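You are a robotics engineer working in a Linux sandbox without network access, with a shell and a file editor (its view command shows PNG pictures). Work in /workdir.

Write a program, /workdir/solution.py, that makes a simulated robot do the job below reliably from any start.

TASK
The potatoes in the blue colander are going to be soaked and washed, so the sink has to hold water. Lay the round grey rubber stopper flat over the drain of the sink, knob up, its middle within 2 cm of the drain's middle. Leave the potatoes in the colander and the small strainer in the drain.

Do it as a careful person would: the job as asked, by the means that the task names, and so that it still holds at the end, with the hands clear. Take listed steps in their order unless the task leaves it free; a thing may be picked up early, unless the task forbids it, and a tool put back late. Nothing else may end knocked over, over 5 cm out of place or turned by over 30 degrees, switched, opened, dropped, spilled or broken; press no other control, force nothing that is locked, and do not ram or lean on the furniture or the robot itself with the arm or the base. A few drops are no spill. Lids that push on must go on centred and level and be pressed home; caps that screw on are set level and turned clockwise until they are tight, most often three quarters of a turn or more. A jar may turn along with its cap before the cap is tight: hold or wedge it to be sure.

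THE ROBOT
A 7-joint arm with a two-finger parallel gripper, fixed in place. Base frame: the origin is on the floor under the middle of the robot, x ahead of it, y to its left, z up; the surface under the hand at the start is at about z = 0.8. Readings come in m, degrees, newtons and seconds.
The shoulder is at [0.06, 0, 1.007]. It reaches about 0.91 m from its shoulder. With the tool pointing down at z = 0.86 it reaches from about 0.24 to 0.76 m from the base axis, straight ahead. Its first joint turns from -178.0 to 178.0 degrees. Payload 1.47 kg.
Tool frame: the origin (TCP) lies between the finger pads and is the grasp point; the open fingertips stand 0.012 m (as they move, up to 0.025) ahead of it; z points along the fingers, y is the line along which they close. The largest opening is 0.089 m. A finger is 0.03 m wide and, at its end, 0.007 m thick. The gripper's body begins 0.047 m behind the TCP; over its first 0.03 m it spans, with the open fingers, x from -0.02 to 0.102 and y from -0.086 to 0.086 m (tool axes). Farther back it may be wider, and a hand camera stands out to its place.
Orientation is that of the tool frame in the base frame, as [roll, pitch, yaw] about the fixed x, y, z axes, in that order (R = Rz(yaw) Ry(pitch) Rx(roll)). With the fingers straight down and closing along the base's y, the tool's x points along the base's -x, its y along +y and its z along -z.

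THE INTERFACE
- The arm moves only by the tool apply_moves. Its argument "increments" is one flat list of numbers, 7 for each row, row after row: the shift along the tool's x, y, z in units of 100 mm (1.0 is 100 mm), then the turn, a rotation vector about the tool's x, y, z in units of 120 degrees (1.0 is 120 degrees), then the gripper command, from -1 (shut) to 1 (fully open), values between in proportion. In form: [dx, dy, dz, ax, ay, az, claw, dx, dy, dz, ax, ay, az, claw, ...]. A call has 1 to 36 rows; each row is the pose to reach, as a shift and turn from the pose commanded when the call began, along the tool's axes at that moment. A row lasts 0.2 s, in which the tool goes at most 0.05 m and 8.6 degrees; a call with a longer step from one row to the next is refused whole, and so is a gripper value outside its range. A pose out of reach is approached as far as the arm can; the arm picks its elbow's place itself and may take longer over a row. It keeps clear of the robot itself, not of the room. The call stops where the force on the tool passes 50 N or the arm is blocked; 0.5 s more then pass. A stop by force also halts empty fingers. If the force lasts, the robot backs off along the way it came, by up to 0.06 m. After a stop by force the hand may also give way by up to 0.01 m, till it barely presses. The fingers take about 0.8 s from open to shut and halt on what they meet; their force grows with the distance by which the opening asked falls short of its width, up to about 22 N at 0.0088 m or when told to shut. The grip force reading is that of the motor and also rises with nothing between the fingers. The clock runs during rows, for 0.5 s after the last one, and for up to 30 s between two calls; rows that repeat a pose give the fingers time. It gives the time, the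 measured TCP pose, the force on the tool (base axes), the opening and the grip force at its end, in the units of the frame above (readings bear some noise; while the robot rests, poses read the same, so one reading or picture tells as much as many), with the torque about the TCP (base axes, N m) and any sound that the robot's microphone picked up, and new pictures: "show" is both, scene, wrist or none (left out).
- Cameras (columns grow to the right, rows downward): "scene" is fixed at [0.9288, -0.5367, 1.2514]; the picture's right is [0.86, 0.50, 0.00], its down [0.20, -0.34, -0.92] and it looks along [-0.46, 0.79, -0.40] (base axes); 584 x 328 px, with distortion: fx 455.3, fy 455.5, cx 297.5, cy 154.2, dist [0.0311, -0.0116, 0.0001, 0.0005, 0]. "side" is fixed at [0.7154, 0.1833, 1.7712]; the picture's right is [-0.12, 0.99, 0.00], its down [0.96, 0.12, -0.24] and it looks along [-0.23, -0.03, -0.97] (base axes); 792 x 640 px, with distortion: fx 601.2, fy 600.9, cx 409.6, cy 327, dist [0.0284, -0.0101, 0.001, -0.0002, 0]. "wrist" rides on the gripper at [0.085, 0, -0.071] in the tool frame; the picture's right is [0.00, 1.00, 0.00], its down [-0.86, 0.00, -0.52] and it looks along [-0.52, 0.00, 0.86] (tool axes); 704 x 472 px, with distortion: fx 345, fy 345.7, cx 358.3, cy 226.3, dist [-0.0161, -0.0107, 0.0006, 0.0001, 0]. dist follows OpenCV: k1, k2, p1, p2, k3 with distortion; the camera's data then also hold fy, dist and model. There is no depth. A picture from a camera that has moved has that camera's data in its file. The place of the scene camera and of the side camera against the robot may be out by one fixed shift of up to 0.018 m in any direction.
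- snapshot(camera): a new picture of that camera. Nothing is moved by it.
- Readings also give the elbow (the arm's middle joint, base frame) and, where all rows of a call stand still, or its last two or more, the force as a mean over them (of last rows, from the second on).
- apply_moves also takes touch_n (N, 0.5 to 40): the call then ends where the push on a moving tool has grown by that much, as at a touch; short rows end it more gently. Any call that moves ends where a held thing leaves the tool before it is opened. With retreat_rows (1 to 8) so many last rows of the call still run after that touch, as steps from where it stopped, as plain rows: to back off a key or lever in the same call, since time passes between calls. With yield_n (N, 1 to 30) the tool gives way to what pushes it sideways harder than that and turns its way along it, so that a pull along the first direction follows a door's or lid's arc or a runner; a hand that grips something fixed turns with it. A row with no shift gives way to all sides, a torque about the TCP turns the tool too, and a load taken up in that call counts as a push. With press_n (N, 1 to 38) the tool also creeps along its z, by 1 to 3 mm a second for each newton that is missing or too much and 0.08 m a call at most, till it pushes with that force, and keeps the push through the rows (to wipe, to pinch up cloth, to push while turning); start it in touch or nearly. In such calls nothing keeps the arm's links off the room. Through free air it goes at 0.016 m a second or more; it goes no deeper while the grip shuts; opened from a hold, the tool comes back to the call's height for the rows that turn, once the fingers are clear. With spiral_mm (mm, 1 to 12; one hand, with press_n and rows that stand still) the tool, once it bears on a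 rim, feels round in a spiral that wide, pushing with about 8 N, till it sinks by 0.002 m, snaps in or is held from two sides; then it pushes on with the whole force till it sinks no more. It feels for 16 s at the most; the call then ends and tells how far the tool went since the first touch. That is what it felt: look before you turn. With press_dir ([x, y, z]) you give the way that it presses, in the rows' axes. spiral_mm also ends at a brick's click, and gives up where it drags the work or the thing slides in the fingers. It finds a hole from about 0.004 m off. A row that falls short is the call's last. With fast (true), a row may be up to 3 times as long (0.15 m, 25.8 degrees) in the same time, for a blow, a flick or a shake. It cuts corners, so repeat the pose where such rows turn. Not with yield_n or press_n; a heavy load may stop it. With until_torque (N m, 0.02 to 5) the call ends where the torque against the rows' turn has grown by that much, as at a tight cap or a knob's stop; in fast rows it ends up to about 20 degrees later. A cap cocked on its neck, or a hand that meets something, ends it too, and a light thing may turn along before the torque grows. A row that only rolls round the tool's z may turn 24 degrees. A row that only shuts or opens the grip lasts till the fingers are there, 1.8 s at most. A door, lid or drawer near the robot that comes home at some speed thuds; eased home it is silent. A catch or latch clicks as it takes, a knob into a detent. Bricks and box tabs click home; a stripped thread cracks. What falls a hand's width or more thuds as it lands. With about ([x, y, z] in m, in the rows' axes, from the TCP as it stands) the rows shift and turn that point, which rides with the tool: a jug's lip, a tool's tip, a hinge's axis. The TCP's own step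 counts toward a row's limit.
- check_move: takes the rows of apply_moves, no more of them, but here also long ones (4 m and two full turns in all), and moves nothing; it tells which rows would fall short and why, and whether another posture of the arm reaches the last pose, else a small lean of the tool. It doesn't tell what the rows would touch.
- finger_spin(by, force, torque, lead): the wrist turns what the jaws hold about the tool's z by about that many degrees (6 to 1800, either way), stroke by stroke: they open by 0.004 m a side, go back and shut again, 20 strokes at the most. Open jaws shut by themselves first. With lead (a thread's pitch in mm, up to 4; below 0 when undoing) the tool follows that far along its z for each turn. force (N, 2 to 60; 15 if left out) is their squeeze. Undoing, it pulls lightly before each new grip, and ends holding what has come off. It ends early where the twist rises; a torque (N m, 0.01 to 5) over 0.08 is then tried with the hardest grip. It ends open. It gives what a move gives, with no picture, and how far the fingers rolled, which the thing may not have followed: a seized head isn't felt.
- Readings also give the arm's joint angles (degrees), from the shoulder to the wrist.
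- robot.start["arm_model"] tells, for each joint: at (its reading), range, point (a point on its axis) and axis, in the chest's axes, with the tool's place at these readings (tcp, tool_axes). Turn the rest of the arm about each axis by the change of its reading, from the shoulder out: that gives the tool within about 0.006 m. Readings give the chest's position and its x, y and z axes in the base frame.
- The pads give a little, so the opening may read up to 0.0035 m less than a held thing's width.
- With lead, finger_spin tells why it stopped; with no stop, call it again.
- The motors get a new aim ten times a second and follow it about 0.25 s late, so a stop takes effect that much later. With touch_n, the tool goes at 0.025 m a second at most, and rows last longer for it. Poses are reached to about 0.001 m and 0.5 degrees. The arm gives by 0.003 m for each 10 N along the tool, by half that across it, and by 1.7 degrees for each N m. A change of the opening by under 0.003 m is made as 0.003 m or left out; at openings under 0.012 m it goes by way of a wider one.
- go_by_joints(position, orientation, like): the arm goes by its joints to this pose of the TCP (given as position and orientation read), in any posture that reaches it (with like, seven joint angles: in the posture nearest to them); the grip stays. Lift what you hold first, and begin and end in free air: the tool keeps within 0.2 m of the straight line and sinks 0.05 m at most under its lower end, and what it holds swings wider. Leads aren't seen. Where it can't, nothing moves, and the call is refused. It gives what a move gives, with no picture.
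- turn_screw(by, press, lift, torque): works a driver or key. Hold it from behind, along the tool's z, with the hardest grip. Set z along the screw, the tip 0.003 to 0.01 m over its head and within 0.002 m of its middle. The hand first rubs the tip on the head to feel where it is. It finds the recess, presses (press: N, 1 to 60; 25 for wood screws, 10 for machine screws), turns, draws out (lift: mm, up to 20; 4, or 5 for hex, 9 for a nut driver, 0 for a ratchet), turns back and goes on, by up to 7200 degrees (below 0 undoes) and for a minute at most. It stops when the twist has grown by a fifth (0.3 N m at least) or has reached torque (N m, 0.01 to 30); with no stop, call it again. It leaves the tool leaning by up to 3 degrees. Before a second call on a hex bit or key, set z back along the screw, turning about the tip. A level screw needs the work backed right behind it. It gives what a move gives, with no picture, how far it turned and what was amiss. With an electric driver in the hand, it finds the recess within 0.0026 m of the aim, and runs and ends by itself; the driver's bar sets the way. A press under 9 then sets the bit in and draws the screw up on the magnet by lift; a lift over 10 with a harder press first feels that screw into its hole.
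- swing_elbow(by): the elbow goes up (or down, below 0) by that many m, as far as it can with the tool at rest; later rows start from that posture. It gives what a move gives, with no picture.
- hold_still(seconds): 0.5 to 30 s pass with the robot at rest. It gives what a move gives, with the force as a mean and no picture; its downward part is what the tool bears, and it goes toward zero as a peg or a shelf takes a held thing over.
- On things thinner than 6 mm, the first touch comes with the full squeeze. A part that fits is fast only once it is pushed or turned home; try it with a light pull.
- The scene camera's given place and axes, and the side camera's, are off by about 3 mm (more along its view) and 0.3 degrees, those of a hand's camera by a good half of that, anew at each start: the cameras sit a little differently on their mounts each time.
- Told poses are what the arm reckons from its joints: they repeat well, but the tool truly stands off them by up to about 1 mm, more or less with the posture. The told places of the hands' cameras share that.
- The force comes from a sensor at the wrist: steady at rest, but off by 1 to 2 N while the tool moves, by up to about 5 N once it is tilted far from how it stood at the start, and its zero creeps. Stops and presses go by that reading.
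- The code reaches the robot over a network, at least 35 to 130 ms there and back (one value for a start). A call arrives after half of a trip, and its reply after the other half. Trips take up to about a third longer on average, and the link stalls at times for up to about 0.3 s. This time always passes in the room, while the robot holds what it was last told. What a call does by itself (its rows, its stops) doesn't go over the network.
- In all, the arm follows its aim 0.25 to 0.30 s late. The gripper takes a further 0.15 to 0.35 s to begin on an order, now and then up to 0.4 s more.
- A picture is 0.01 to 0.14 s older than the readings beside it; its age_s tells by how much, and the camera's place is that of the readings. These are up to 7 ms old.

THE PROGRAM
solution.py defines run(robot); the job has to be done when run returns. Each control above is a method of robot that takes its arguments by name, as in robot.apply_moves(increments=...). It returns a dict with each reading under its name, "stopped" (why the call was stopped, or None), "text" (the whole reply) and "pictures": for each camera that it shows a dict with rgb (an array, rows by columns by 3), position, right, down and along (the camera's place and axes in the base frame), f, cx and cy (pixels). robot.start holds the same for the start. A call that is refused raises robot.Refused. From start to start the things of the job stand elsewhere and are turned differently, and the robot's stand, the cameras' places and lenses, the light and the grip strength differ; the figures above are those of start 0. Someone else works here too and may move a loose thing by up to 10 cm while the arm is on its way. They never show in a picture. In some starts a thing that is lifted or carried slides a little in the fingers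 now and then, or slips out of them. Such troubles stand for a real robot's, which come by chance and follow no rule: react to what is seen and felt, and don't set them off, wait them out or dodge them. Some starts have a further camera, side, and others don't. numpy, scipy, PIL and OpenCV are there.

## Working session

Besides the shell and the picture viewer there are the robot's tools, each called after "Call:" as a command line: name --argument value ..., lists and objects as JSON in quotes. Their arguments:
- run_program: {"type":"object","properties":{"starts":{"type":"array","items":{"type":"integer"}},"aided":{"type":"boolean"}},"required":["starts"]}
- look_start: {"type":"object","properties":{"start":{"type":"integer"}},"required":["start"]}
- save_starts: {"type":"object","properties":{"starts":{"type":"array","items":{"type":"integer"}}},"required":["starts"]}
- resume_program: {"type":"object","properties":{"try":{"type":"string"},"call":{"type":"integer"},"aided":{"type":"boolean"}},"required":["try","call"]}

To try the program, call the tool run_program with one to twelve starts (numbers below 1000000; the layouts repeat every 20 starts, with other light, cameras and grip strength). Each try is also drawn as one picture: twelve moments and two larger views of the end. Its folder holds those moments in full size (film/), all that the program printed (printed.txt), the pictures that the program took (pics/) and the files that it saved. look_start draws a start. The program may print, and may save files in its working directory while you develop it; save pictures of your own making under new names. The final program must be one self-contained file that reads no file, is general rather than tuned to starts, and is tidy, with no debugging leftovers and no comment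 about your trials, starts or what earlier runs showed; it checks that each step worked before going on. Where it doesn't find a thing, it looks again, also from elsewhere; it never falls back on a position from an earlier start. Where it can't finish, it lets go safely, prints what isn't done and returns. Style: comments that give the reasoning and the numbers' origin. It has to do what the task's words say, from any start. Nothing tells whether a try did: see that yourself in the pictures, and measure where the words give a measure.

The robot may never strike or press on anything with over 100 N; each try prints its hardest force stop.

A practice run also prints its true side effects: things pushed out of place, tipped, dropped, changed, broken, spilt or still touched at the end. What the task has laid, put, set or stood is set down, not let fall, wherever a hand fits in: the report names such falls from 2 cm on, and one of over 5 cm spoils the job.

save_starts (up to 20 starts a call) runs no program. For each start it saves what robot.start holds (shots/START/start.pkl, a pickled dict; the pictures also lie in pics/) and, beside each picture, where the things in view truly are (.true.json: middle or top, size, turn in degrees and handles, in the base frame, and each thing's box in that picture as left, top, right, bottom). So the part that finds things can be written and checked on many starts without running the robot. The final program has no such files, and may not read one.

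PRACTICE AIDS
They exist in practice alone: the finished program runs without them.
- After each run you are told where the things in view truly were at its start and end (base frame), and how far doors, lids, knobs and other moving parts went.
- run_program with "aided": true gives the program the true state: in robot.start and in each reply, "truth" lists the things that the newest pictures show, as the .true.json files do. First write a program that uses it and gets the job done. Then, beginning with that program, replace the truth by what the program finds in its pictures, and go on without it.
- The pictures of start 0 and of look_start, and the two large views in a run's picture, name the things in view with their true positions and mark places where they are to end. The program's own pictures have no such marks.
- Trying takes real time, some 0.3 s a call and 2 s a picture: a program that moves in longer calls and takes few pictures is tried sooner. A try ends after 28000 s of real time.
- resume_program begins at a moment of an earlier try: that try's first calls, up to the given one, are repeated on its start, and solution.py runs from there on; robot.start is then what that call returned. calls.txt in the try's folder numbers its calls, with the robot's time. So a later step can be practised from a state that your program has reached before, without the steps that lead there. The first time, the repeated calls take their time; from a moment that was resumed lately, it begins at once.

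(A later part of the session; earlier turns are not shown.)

```bash
cd /workdir; cp dev/main.py solution.py; cmp solution.py runs/010_start1100/solution.py && echo same; cat solution.py
```

```text
same
"""Lay the rubber stopper over the drain of the sink.

The drain's ring and the stopper are both level circles of known size, so one wrist
picture gives the place of either. The drain lies beyond the reach of an upright hand:
the knob is therefore gripped with the hand already leaning as it has to in the sink,
and the stopper stays level all the way. Lengths are in m, angles in degrees.
"""
from collections import namedtuple
from contextlib import suppress

import cv2
import numpy as np
from scipy import ndimage
from scipy.spatial.transform import Rotation

UP = np.array([0.0, 0.0, 1.0])

# The robot, from its description and its arm model.
SHOULDER = np.array([0.06, 0.0, 1.007])
WRIST_BEHIND, WRIST_ASIDE = 0.247, 0.076   # wrist point from the TCP, along and across the tool
WRIST_REACH = 0.638                        # 0.649 with a straight elbow, less a margin
FINGER_HALF_WIDTH = 0.015
OPEN, AJAR, SHUT = 1.0, 0.1, -1.0          # ajar is 0.049: twice the knob's width
AJAR_TIP = 0.023                           # the fingertips' lead on the TCP when ajar

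# The kitchen's and the stopper's dimensions, measured in the pictures.
COUNTER = 0.80
SINK_DEPTH = 0.15
SINK_NEAR_WALL, SINK_SPAN = 0.155, 0.17    # from the drain: to the near rim, and to a disc in a corner
DRAIN_RADIUS = 0.058
DISC_RADIUS, DISC_THICKNESS = 0.057, 0.003
KNOB_RADIUS, KNOB_MIDDLE, KNOB_TOP = 0.011, 0.018, 0.023   # heights above the disc's face

CARRY_HEIGHT = COUNTER + 0.07              # TCP height: the disc passes 0.03 over the sink's rim
TOLERANCE = 0.010                          # half of what the task allows; the rest is for the camera
ATTEMPTS = 8

Circle = namedtuple("Circle", "centre support clutter")


class Setback(Exception):
    """A step didn't work; the job goes on from a fresh look."""


# ---------------------------------------------------------------- seeing

class View:
    """A wrist picture that can be read at points of the room."""

    def __init__(self, picture, tcp, axes, gap):
        self.cam = picture
        self.origin = np.array(picture["position"], float)
        self.axes = np.array([picture[k] for k in ("right", "down", "along")], float)
        # In a logarithmic picture an edge is as strong in dim light as in bright light.
        rgb = np.asarray(picture["rgb"], np.float32)
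        self.image = np.log(cv2.GaussianBlur(rgb, (0, 0), 0.8) + 20.0)
        # Blank out each finger and its linkage: outlines in the tool's y and z from the pad's face.
        self.free = np.ones(rgb.shape[:2], np.float32)
        tip = 0.013 + 0.011 * min(1.0, (0.089 - gap) / 0.04)
        finger = ((-0.001, tip), (0.009, tip), (0.016, -0.03), (-0.001, -0.03))
        linkage = ((0.0, -0.02), (0.03, -0.02), (0.05, -0.06), (-0.02, -0.06))
        for side in (-1, 1):
            for outline in (finger, linkage):
                corners = np.array([(x, side * (gap / 2 + y), z)
                                    for y, z in outline for x in (-0.018, 0.018)])
                hull = cv2.convexHull(self.project(tcp + corners @ axes.T).astype(np.int32))
                cv2.fillConvexPoly(self.free, hull, 0.0)

    def project(self, points):
        local = (points - self.origin) @ self.axes.T
        depth = np.maximum(local[..., 2], 1e-3)
        # The lens model holds only near the picture, whose corners lie at about 1.1.
        x, y = (np.clip(local[..., k] / depth, -1.5, 1.5) for k in (0, 1))
        k1, k2, p1, p2, k3 = self.cam["dist"]
        r2 = x * x + y * y
        gain = 1 + r2 * (k1 + r2 * (k2 + r2 * k3))
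        u = x * gain + 2 * p1 * x * y + p2 * (r2 + 2 * x * x)
        v = y * gain + 2 * p2 * x * y + p1 * (r2 + 2 * y * y)
        return np.stack([self.cam["cx"] + self.cam["f"] * u, self.cam["cy"] + self.cam["fy"] * v], -1)

    def sample(self, points):
        """The colours at a grid of points, and which of the points are in sight."""
        pixels = self.project(points).astype(np.float32)
        values = cv2.remap(self.image, pixels, None, cv2.INTER_LINEAR, borderMode=cv2.BORDER_REPLICATE)
        return values, cv2.remap(self.free, pixels, None, cv2.INTER_LINEAR) > 0.99

    def at_level(self, point, level):
        """Where the line of sight through a point meets a level."""
        return self.origin + (point - self.origin) * (level - self.origin[2]) / (point[2] - self.origin[2])


def circle_candidates(view, level, radii, count):
    """The likeliest middles of circles at a level, from a plan view of that level."""
    cell = 0.002
    half = min(0.6, 1.3 * (view.origin[2] - level) + 0.06)   # what the camera covers
    span = np.arange(-half, half, cell)
    x, y = np.meshgrid(view.origin[0] + span, view.origin[1] + span)
    plan, seen = view.sample(np.dstack([x, y, np.full_like(x, level)]))
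    plan = cv2.GaussianBlur(plan, (0, 0), 0.7)
    gx, gy = (cv2.Sobel(plan, cv2.CV_32F, *order, scale=1 / 8) for order in ((1, 0), (0, 1)))
    # Grey on steel may be lighter or darker than its ground, so only an edge's direction
    # counts (as a doubled angle), and any edge above the grain (0.008) counts alike.
    weight = cv2.erode(seen.astype(np.float32), np.ones((5, 5))) / ((gx * gx + gy * gy).mean(2) + 0.008 ** 2)
    cos2, sin2 = (gx * gx - gy * gy).mean(2) * weight, (2 * gx * gy).mean(2) * weight
    score = np.zeros(x.shape, np.float32)
    for radius in radii:
        n = int(radius / cell) + 4
        j, i = np.mgrid[-n:n + 1, -n:n + 1]
        ring = np.exp(-0.5 * (np.hypot(i, j) - radius / cell) ** 2)
        ring /= ring.sum()
        angle = 2 * np.arctan2(j, i)
        score = np.maximum(score, cv2.filter2D(cos2, -1, ring * np.cos(angle))
                           + cv2.filter2D(sin2, -1, ring * np.sin(angle)))
    middles = []
    for _ in range(count):
        best = np.unravel_index(score.argmax(), score.shape)
        middles.append(np.array([x[best], y[best], level]))
        score[np.hypot(x - x[best], y - y[best]) < 0.03] = 0
    return middles


def fit_once(view, centre, radius, smooth_side, slack):
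    """Fit a level circle to the edges met along 72 spokes from a rough middle."""
    pixel = np.linalg.norm(centre - view.origin) / view.cam["f"]
    step = pixel / 2
    radii = np.arange(0, radius + 2.5 * slack + 0.012, step)
    angles = np.radians(np.arange(360))
    spokes = np.stack([np.cos(angles), np.sin(angles), np.zeros(360)], -1)
    values, seen = view.sample(centre + radii[:, None, None] * spokes)
    values = ndimage.gaussian_filter1d(values, 2.0, axis=1, mode="wrap")[:, ::5]
    seen = ndimage.minimum_filter(seen, 7, mode=("nearest", "wrap"))[:, ::5]
    spokes = spokes[::5, :2]
    columns = np.arange(len(spokes))

    # An edge is a crest of the slope that stands out from the grain (0.004 a pixel) and from
    # the band, 3 pixels off, on the side where the picture has to be smooth.
    slope = 2 * np.sqrt((ndimage.gaussian_filter1d(values, 1.2, axis=0, order=1) ** 2).mean(2))
    band = max(4, int(0.1 * radius / step))
    beside = ndimage.shift(ndimage.uniform_filter1d(slope, band, axis=0),
                           (-smooth_side * (band // 2 + 6), 0), order=0, mode="nearest")
    crest = slope >= ndimage.maximum_filter1d(slope, 3, axis=0)
    edge = seen * crest * slope ** 2 / (slope ** 2 + 0.004 ** 2 + (2.5 * beside) ** 2)

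    def crossings(circles):
        across = circles[:, :2] @ np.array([-spokes[:, 1], spokes[:, 0]])
        reach = circles[:, :2] @ spokes.T + np.sqrt(np.maximum(circles[:, 2:] ** 2 - across ** 2, 0))
        return np.clip(np.rint(reach / step).astype(int), 4, len(radii) - 5)

    # Try every circle (x, y, radius) within the slack, then settle the best by least squares.
    shifts = np.arange(-slack, slack + 1e-9, max(pixel, slack / 12))
    trials = np.stack(np.meshgrid(shifts, shifts, radius + shifts), -1).reshape(-1, 3)
    widened = ndimage.gaussian_filter1d(ndimage.maximum_filter1d(edge, 3, axis=0), 1.0, axis=0)
    circle = trials[widened[crossings(trials), columns].mean(1).argmax()]
    for _ in range(3):
        near = crossings(circle[None]) + np.arange(-4, 5)[:, None]
        peak = near[edge[near, columns].argmax(0), columns]
        arms = radii[peak, None] * spokes - circle[:2]
        miss = np.linalg.norm(arms, axis=1) - circle[2]
        weight = edge[peak, columns] / (1 + (miss / pixel) ** 2)
        design = np.column_stack([arms / circle[2], np.ones(len(arms))])
        change = np.linalg.lstsq(design * weight[:, None], miss * weight, rcond=None)[0]
        circle = circle + np.clip(change, -pixel, pixel)

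    # Up to 40 % of the rim may be hidden without counting against it.
    hits = np.sum((edge[peak, columns] > 0.35) & (np.abs(miss) < 1.5 * pixel))
    support = hits / max(seen[peak, columns].sum(), 0.6 * len(spokes))
    inside = seen & (radii[:, None] > 0.45 * radii[peak]) & (radii[:, None] < 0.85 * radii[peak])
    clutter = slope[inside].mean() if inside.any() else 0.0
    # The size at which the circle shows tells how far along the line of sight it lies.
    sight = centre + [circle[0], circle[1], 0.0] - view.origin
    return Circle(view.origin + sight * radius / max(circle[2], radius / 2), support, clutter)


def fit_circle(view, centre, radius, smooth_side, slack):
    """A level circle of this radius whose inside (-1) or outside (+1) is smooth: its middle,
    the share of its rim that shows as an edge, and the mean slope of the picture within it."""
    rough = fit_once(view, centre, radius, smooth_side, slack)
    return fit_once(view, rough.centre, radius, smooth_side, slack / 3)


def see_drain(view, level):
    """The drain's middle, or None: a ring in the smooth floor, with the strainer's clutter inside."""
    fits = [fit_circle(view, middle, DRAIN_RADIUS, +1, 0.012)
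            for middle in circle_candidates(view, level, np.arange(0.044, 0.068, 0.002), 2)]
    # A strainer's clutter is near 0.08, a plain surface's under 0.01.
    fits = [f for f in fits if f.support > 0.55 and f.clutter > 0.03 and abs(f.centre[2] - level) < 0.06]
    return max(fits, key=lambda f: f.support).centre if fits else None


def see_discs(view, ground, expected):
    """The middles of plain discs of the stopper's size on that ground, the clearest first."""
    level = ground + DISC_THICKNESS
    radii = DISC_RADIUS + np.array([-0.002, 0.0, 0.002, 0.004])
    discs = []
    for middle in circle_candidates(view, level, radii, 5):
        disc = fit_circle(view, middle, DISC_RADIUS, -1, 0.006)
        # The sink's round corners pass for nearly two thirds of such a rim. Where the stopper
        # is expected less will do, since from nearby its edge shows double.
        needed = 0.55 if expected is not None and apart(disc.centre, expected) < 0.02 else 0.68
        if disc.support > needed and disc.clutter < 0.02 and abs(disc.centre[2] - level) < 0.025:
            discs.append(disc)
    return [disc.centre for disc in sorted(discs, key=lambda disc: -disc.support)]


def shows_knob(view, disc):
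    """Whether the knob stands on the middle of this disc; it takes a picture from nearby to tell."""
    top = disc + KNOB_TOP * UP
    knob = fit_circle(view, top, KNOB_RADIUS, -1, 0.004)
    return knob.support > 0.52 and np.linalg.norm(view.at_level(knob.centre, top[2]) - top) < 0.007


# ---------------------------------------------------------------- moving

def bearing(point):
    return np.degrees(np.arctan2(point[1] - SHOULDER[1], point[0] - SHOULDER[0]))


def direction(heading):
    return np.array([np.cos(np.radians(heading)), np.sin(np.radians(heading)), 0.0])


def apart(a, b):
    """The level distance between two points."""
    return float(np.linalg.norm((a - b)[:2]))


def in_sink(point):
    return point[2] < COUNTER - 0.03


def hand_axes(heading, lean):
    """A hand whose fingertips lean towards the heading. The camera is on that side too, so
    it rises with the lean and looks nearly straight down, and the fingers close level."""
    cos, sin = np.cos(np.radians(lean)), np.sin(np.radians(lean))
    x, z = direction(heading) * cos + UP * sin, direction(heading) * sin - UP * cos
    return np.column_stack([x, np.cross(z, x), z])


def grip_point(stopper, axes):
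    """The TCP at which the lower corner of the ajar fingers meets the disc, the knob midway on the pads."""
    sin, cos = axes[2, 0], -axes[2, 2]
    height = AJAR_TIP * cos + FINGER_HALF_WIDTH * sin
    return stopper + KNOB_MIDDLE * UP - axes[:, 2] * (height - KNOB_MIDDLE) / cos


def lean_to_reach(point):
    """The least lean that reaches a stopper there. From 20 on, the camera looks well down on
    the work; over 30, the wrist would come down onto the counter."""
    for lean in range(20, 31):
        axes = hand_axes(bearing(point), lean)
        wrist = grip_point(point, axes) - WRIST_BEHIND * axes[:, 2] - WRIST_ASIDE * axes[:, 0]
        if np.linalg.norm(wrist - SHOULDER) < WRIST_REACH:
            break
    return lean


class Arm:
    """The robot, moved by poses in the base frame."""

    def __init__(self, robot):
        self.robot = robot
        self.reading = robot.start
        self.claw = OPEN
        self.view = None

    @property
    def tcp(self):
        return np.array(self.reading["position"], float)

    @property
    def axes(self):
        return Rotation.from_euler("xyz", self.reading["orientation"], degrees=True).as_matrix()

    @property
    def holding(self):
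        # The knob, 0.023 wide, squashes to about 0.016; empty fingers shut to nothing.
        return self.claw == SHUT and 0.008 < self.reading["finger_gap"] < 0.030

    def look(self):
        picture = self.robot.snapshot(camera="wrist")["pictures"]["wrist"]
        self.view = View(picture, self.tcp, self.axes, self.reading["finger_gap"])
        return self.view

    def _line(self, goal, axes, step, rest, **options):
        """One call along a straight line; of a long line, as much as a call holds."""
        shift = self.axes.T @ (goal - self.tcp)
        turn = Rotation.from_matrix(self.axes.T @ axes).as_rotvec(degrees=True)
        count = int(max(1, np.ceil(np.linalg.norm(shift) / step), np.ceil(np.linalg.norm(turn) / 7.0)))
        shares = ([k / count for k in range(1, count + 1)] + [1.0] * rest)[:36]
        rows = [[*(shift * share / 0.1), *(turn * share / 120.0), self.claw] for share in shares]
        try:
            self.reading = self.robot.apply_moves(increments=np.ravel(rows).tolist(), **options)
        except self.robot.Refused as refusal:
            raise Setback(f"a move was refused: {refusal}") from refusal
        return shares[-1] == 1.0

    def move(self, goal, axes=None, step=0.035, **options):
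        """Go through free air, and make sure of arriving."""
        axes = self.axes if axes is None else axes
        for _ in range(3):
            whole = self._line(goal, axes, step, 1, **options)
            if self.reading["stopped"]:
                raise Setback("a move was stopped: " + str(self.reading["stopped"]))
            if whole and np.linalg.norm(self.tcp - goal) < 0.004:
                return
        raise Setback("a pose is out of reach")

    def feel_down(self, depth, force):
        """Sink slowly by at most this depth; tell whether something bore the hand up."""
        self._line(self.tcp - depth * UP, self.axes, 0.002, 1, touch_n=force)
        return bool(self.reading["stopped"])

    def set_claw(self, claw):
        self.claw = claw
        self._line(self.tcp, self.axes, 1.0, 4)

    def unfold(self, goal, axes):
        """Go to a high pose with the elbow on top, where it stays clear of everything on the counter."""
        self.move(np.array([*self.tcp[:2], max(self.tcp[2], COUNTER + 0.35)]))
        angles = Rotation.from_matrix(axes).as_euler("xyz", degrees=True)
        try:
            self.reading = self.robot.go_by_joints(position=goal.tolist(), orientation=angles.tolist(),
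                                                   like=[float(bearing(goal)), 0, 0, 90, 0, 90, 0])
        except self.robot.Refused:
            self.move(goal, axes)


# ---------------------------------------------------------------- the job

class Job:
    def __init__(self, robot):
        self.arm = Arm(robot)
        self.drain = None
        self.lean = 24

    # The drain

    def find_drain(self):
        """Look down along the far half of the counter, then confirm from right above the drain."""
        arm = self.arm
        start = np.array([0.49, 0.15, COUNTER + 0.40])
        arm.unfold(start, hand_axes(bearing(start), 0))
        # At x = 0.65 and 0.22 over the counter the hand is above the colander and short of the tap.
        for y in (0.15, 0.32, 0.0, -0.2, 0.15):
            post = np.array([0.65 - 0.2 * abs(y - 0.15), y, COUNTER + 0.22])
            arm.move(post, hand_axes(bearing(post), self.lean))
            rough = see_drain(arm.look(), COUNTER - SINK_DEPTH)
            if rough is None:
                continue
            arm.move(self.gate(rough), hand_axes(bearing(rough), self.lean))
            close = see_drain(arm.look(), rough[2])
            if close is not None and apart(close, rough) < 0.015:
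                self.drain = close
                self.lean = lean_to_reach(close)
                return
            arm.move(post)
        raise Setback("the drain was not found")

    @staticmethod
    def gate(point):
        """Where the hand enters the sink for a point on its floor: the camera looks down on the
        point, and stays under and short of the spout (0.24 over the counter)."""
        return np.array([*(point - 0.04 * direction(bearing(point)))[:2], CARRY_HEIGHT])

    def past_rim(self, point):
        return point[0] > self.drain[0] - SINK_NEAR_WALL

    def outward(self):
        return hand_axes(bearing(self.drain), self.lean)

    def porch(self, height):
        """A point on the way to the drain, over the bare counter: the hand is turned on this
        side of it, away from the colander and the tap."""
        point = self.drain - (SINK_NEAR_WALL + 0.10) * direction(bearing(self.drain))
        return np.array([*point[:2], height])

    def travel(self, goal, axes):
        """Take the empty hand anywhere, by way of the gate and the porch where the sink's rim lies between."""
        arm = self.arm
        if self.past_rim(arm.tcp) != self.past_rim(goal):
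            if arm.tcp[2] < CARRY_HEIGHT - 0.01:
                self.rise()
            arm.move(self.porch(COUNTER + 0.16), self.outward())
        arm.move(goal, axes)

    def rise(self):
        """Draw the fingers off upwards and out of the sink."""
        arm = self.arm
        arm.move(arm.tcp + 0.03 * UP, step=0.015)
        if self.past_rim(arm.tcp):
            arm.move(self.gate(self.drain), self.outward())
        elif arm.tcp[2] < COUNTER + 0.16:
            arm.move(np.array([*arm.tcp[:2], COUNTER + 0.16]))

    # The stopper

    def gripping_axes(self, stopper):
        if in_sink(stopper):
            return hand_axes(bearing(stopper), max(self.lean, lean_to_reach(stopper)))
        # Near the base the arm can't fold enough to lean the hand outwards; the stopper
        # is round, so there the hand leans to the side and is swung round on the way.
        swing = -110 if apart(stopper, SHOULDER) < 0.47 else 0
        return hand_axes(bearing(stopper) + swing, self.lean)

    def spot(self, expected=None):
        """The middle of the stopper's upper face in a new picture, on the counter or in the sink, or None."""
        view = self.arm.look()
        if view.origin[2] > COUNTER + 0.08:
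            for disc in see_discs(view, COUNTER, expected):
                if apart(disc, SHOULDER) > 0.12:   # anything nearer is the robot's own round foot
                    return disc
        for disc in see_discs(view, self.drain[2], expected):
            if apart(disc, self.drain) < SINK_SPAN:
                return disc
        return None

    def sight(self, expected):
        """The stopper anew; it may have been moved by up to 0.1 since it was last seen."""
        stopper = self.spot(expected)
        if stopper is None or np.linalg.norm(stopper - expected) > 0.12:
            raise Setback("the stopper isn't seen where it should be")
        return stopper

    def find_stopper(self, nearby):
        """Look from here if it should be near, then over the counter and into the sink from several places."""
        stopper = self.spot() if nearby else None
        high = [np.array([x, y, COUNTER + z]) for x, y, z in
                ((0.49, 0.15, 0.40), (0.42, 0.35, 0.34), (0.45, -0.08, 0.36), (0.40, 0.15, 0.28))]
        posts = [(point, hand_axes(bearing(point), 5)) for point in high]
        posts.insert(1, (self.gate(self.drain), self.outward()))
        posts.insert(2, (self.porch(COUNTER + 0.22) + [0.08, 0.0, 0.0], self.outward()))
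        for post in posts:
            if stopper is not None:
                break
            self.travel(*post)
            stopper = self.spot()
        if stopper is None:
            raise Setback("the stopper was not found lying flat")
        return stopper

    def pick(self, stopper):
        """Grip the knob. Returns where the stopper's middle is from the TCP, in the tool's axes."""
        arm = self.arm
        above = self.gate(stopper) if in_sink(stopper) else np.array([*stopper[:2], COUNTER + 0.17])
        self.travel(above, self.gripping_axes(stopper))
        stopper = self.sight(stopper)
        knob_up = shows_knob(arm.view, stopper)
        axes = self.gripping_axes(stopper)

        # Hover with the fingertips over the knob until the stopper is seen where it was aimed for.
        # It may lie close to a wall or the colander, so the hand stops at a touch.
        arm.claw = AJAR
        for _ in range(5):
            arm.move(grip_point(stopper, axes) + (KNOB_TOP + 0.017) * UP, axes, touch_n=10.0)
            aimed, stopper = stopper, self.sight(stopper)
            if apart(stopper, aimed) < 0.004:
                break
        else:
            raise Setback("the stopper didn't lie still")
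        if not (knob_up or shows_knob(arm.view, stopper)):
            raise Setback("the stopper doesn't lie knob up")

        arm.move(grip_point(stopper, axes) + 0.014 * UP, axes, step=0.015, touch_n=10.0)
        touched = arm.feel_down(0.026, 3.0)
        if not touched or arm.tcp[2] > grip_point(stopper, axes)[2] + 0.011:
            raise Setback("the fingers didn't come down on the disc")
        # Shutting pushes the fingertips 0.002 further out; they should stay just off the disc.
        arm.move(arm.tcp + 0.003 * UP)
        aimed, stopper = stopper, self.sight(stopper)
        if apart(stopper, aimed) > 0.007:
            raise Setback("the knob isn't between the fingers")
        arm.set_claw(SHUT)
        if not arm.holding:
            raise Setback("the fingers missed the knob")
        # The fingers draw the knob into their middle.
        return arm.axes.T @ (stopper - arm.tcp) * [1, 0, 1]

    def carry(self, goal, axes=None, step=0.02):
        self.arm.move(goal, axes, step)
        if not self.arm.holding:
            raise Setback("the stopper slipped out")

    def lay(self, offset):
        """Carry the stopper low to the drain, set it down by touch and let go."""
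        arm = self.arm
        axes = hand_axes(bearing(self.drain), np.degrees(np.arcsin(arm.axes[2, 0])))
        # This much room under the disc is enough even if it has tilted by 35 degrees in the fingers.
        room = 0.035
        if in_sink(arm.tcp):
            self.carry(arm.tcp + room * UP, step=0.01)
        else:
            self.carry(np.array([*arm.tcp[:2], max(CARRY_HEIGHT, arm.tcp[2] + 0.02)]), step=0.01)
            self.carry(self.porch(CARRY_HEIGHT), axes)
            self.carry(self.gate(self.drain), axes)
        seat = self.drain + DISC_THICKNESS * UP - axes @ offset
        self.carry(seat + room * UP, axes)
        touched = arm.feel_down(room + 0.02, 4.0)
        if not arm.holding:
            raise Setback("the stopper slipped out")
        if not touched:
            raise Setback("the stopper met no floor")
        # A disc that touches early stands on its edge and will topple: it has to be laid anew.
        askew = arm.tcp[2] > seat[2] + 0.02
        self.let_go()
        if askew:
            raise Setback("the stopper hung askew")

    def let_go(self):
        """The fingers open fully only once they are clear of the sink's walls."""
        self.arm.set_claw(AJAR)
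        self.rise()
        self.arm.set_claw(OPEN)

    def check(self):
        """Make sure by a picture that the stopper lies flat on the drain, knob up."""
        stopper = self.sight(self.drain)
        miss, height = apart(stopper, self.drain), stopper[2] - DISC_THICKNESS - self.drain[2]
        if miss > TOLERANCE:
            raise Setback(f"the stopper lies {miss * 1000:.0f} mm off the drain's middle")
        # From 0.3 away, the disc's size gives its height to about 0.008.
        if abs(height) > 0.015 or not shows_knob(self.arm.view, stopper):
            raise Setback("the stopper doesn't lie flat with its knob up")
        print(f"The stopper lies on the drain, {miss * 1000:.0f} mm off its middle.")

    def recover(self):
        """After a setback: set down what is held, and lift the open hand clear."""
        arm = self.arm
        with suppress(Setback):
            # Four such steps reach from the carrying height to the sink's floor.
            for _ in range(4):
                if not arm.holding or arm.feel_down(0.06, 4.0):
                    break
            if arm.claw != OPEN:
                self.let_go()


def run(robot):
    job = Job(robot)
    for attempt in range(ATTEMPTS):
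        try:
            if job.drain is None:
                job.find_drain()
            job.lay(job.pick(job.find_stopper(nearby=attempt > 0)))
            job.check()
            return
        except Setback as setback:
            print("Setback:", setback)
            job.recover()
    print("Not done: the stopper was not seen lying over the drain, so the sink won't hold water.")
```

```bash
cd /workdir; sed -i 's/^ATTEMPTS = 8$/ATTEMPTS = 12                              # every slip or moved stopper costs one, and they can repeat/' dev/main.py; cp dev/main.py solution.py; diff solution.py runs/010_start1100/solution.py; python -m py_compile solution.py && echo ok
```

```text
36c36
< ATTEMPTS = 12                              # every slip or moved stopper costs one, and they can repeat
---
> ATTEMPTS = 8
ok
```

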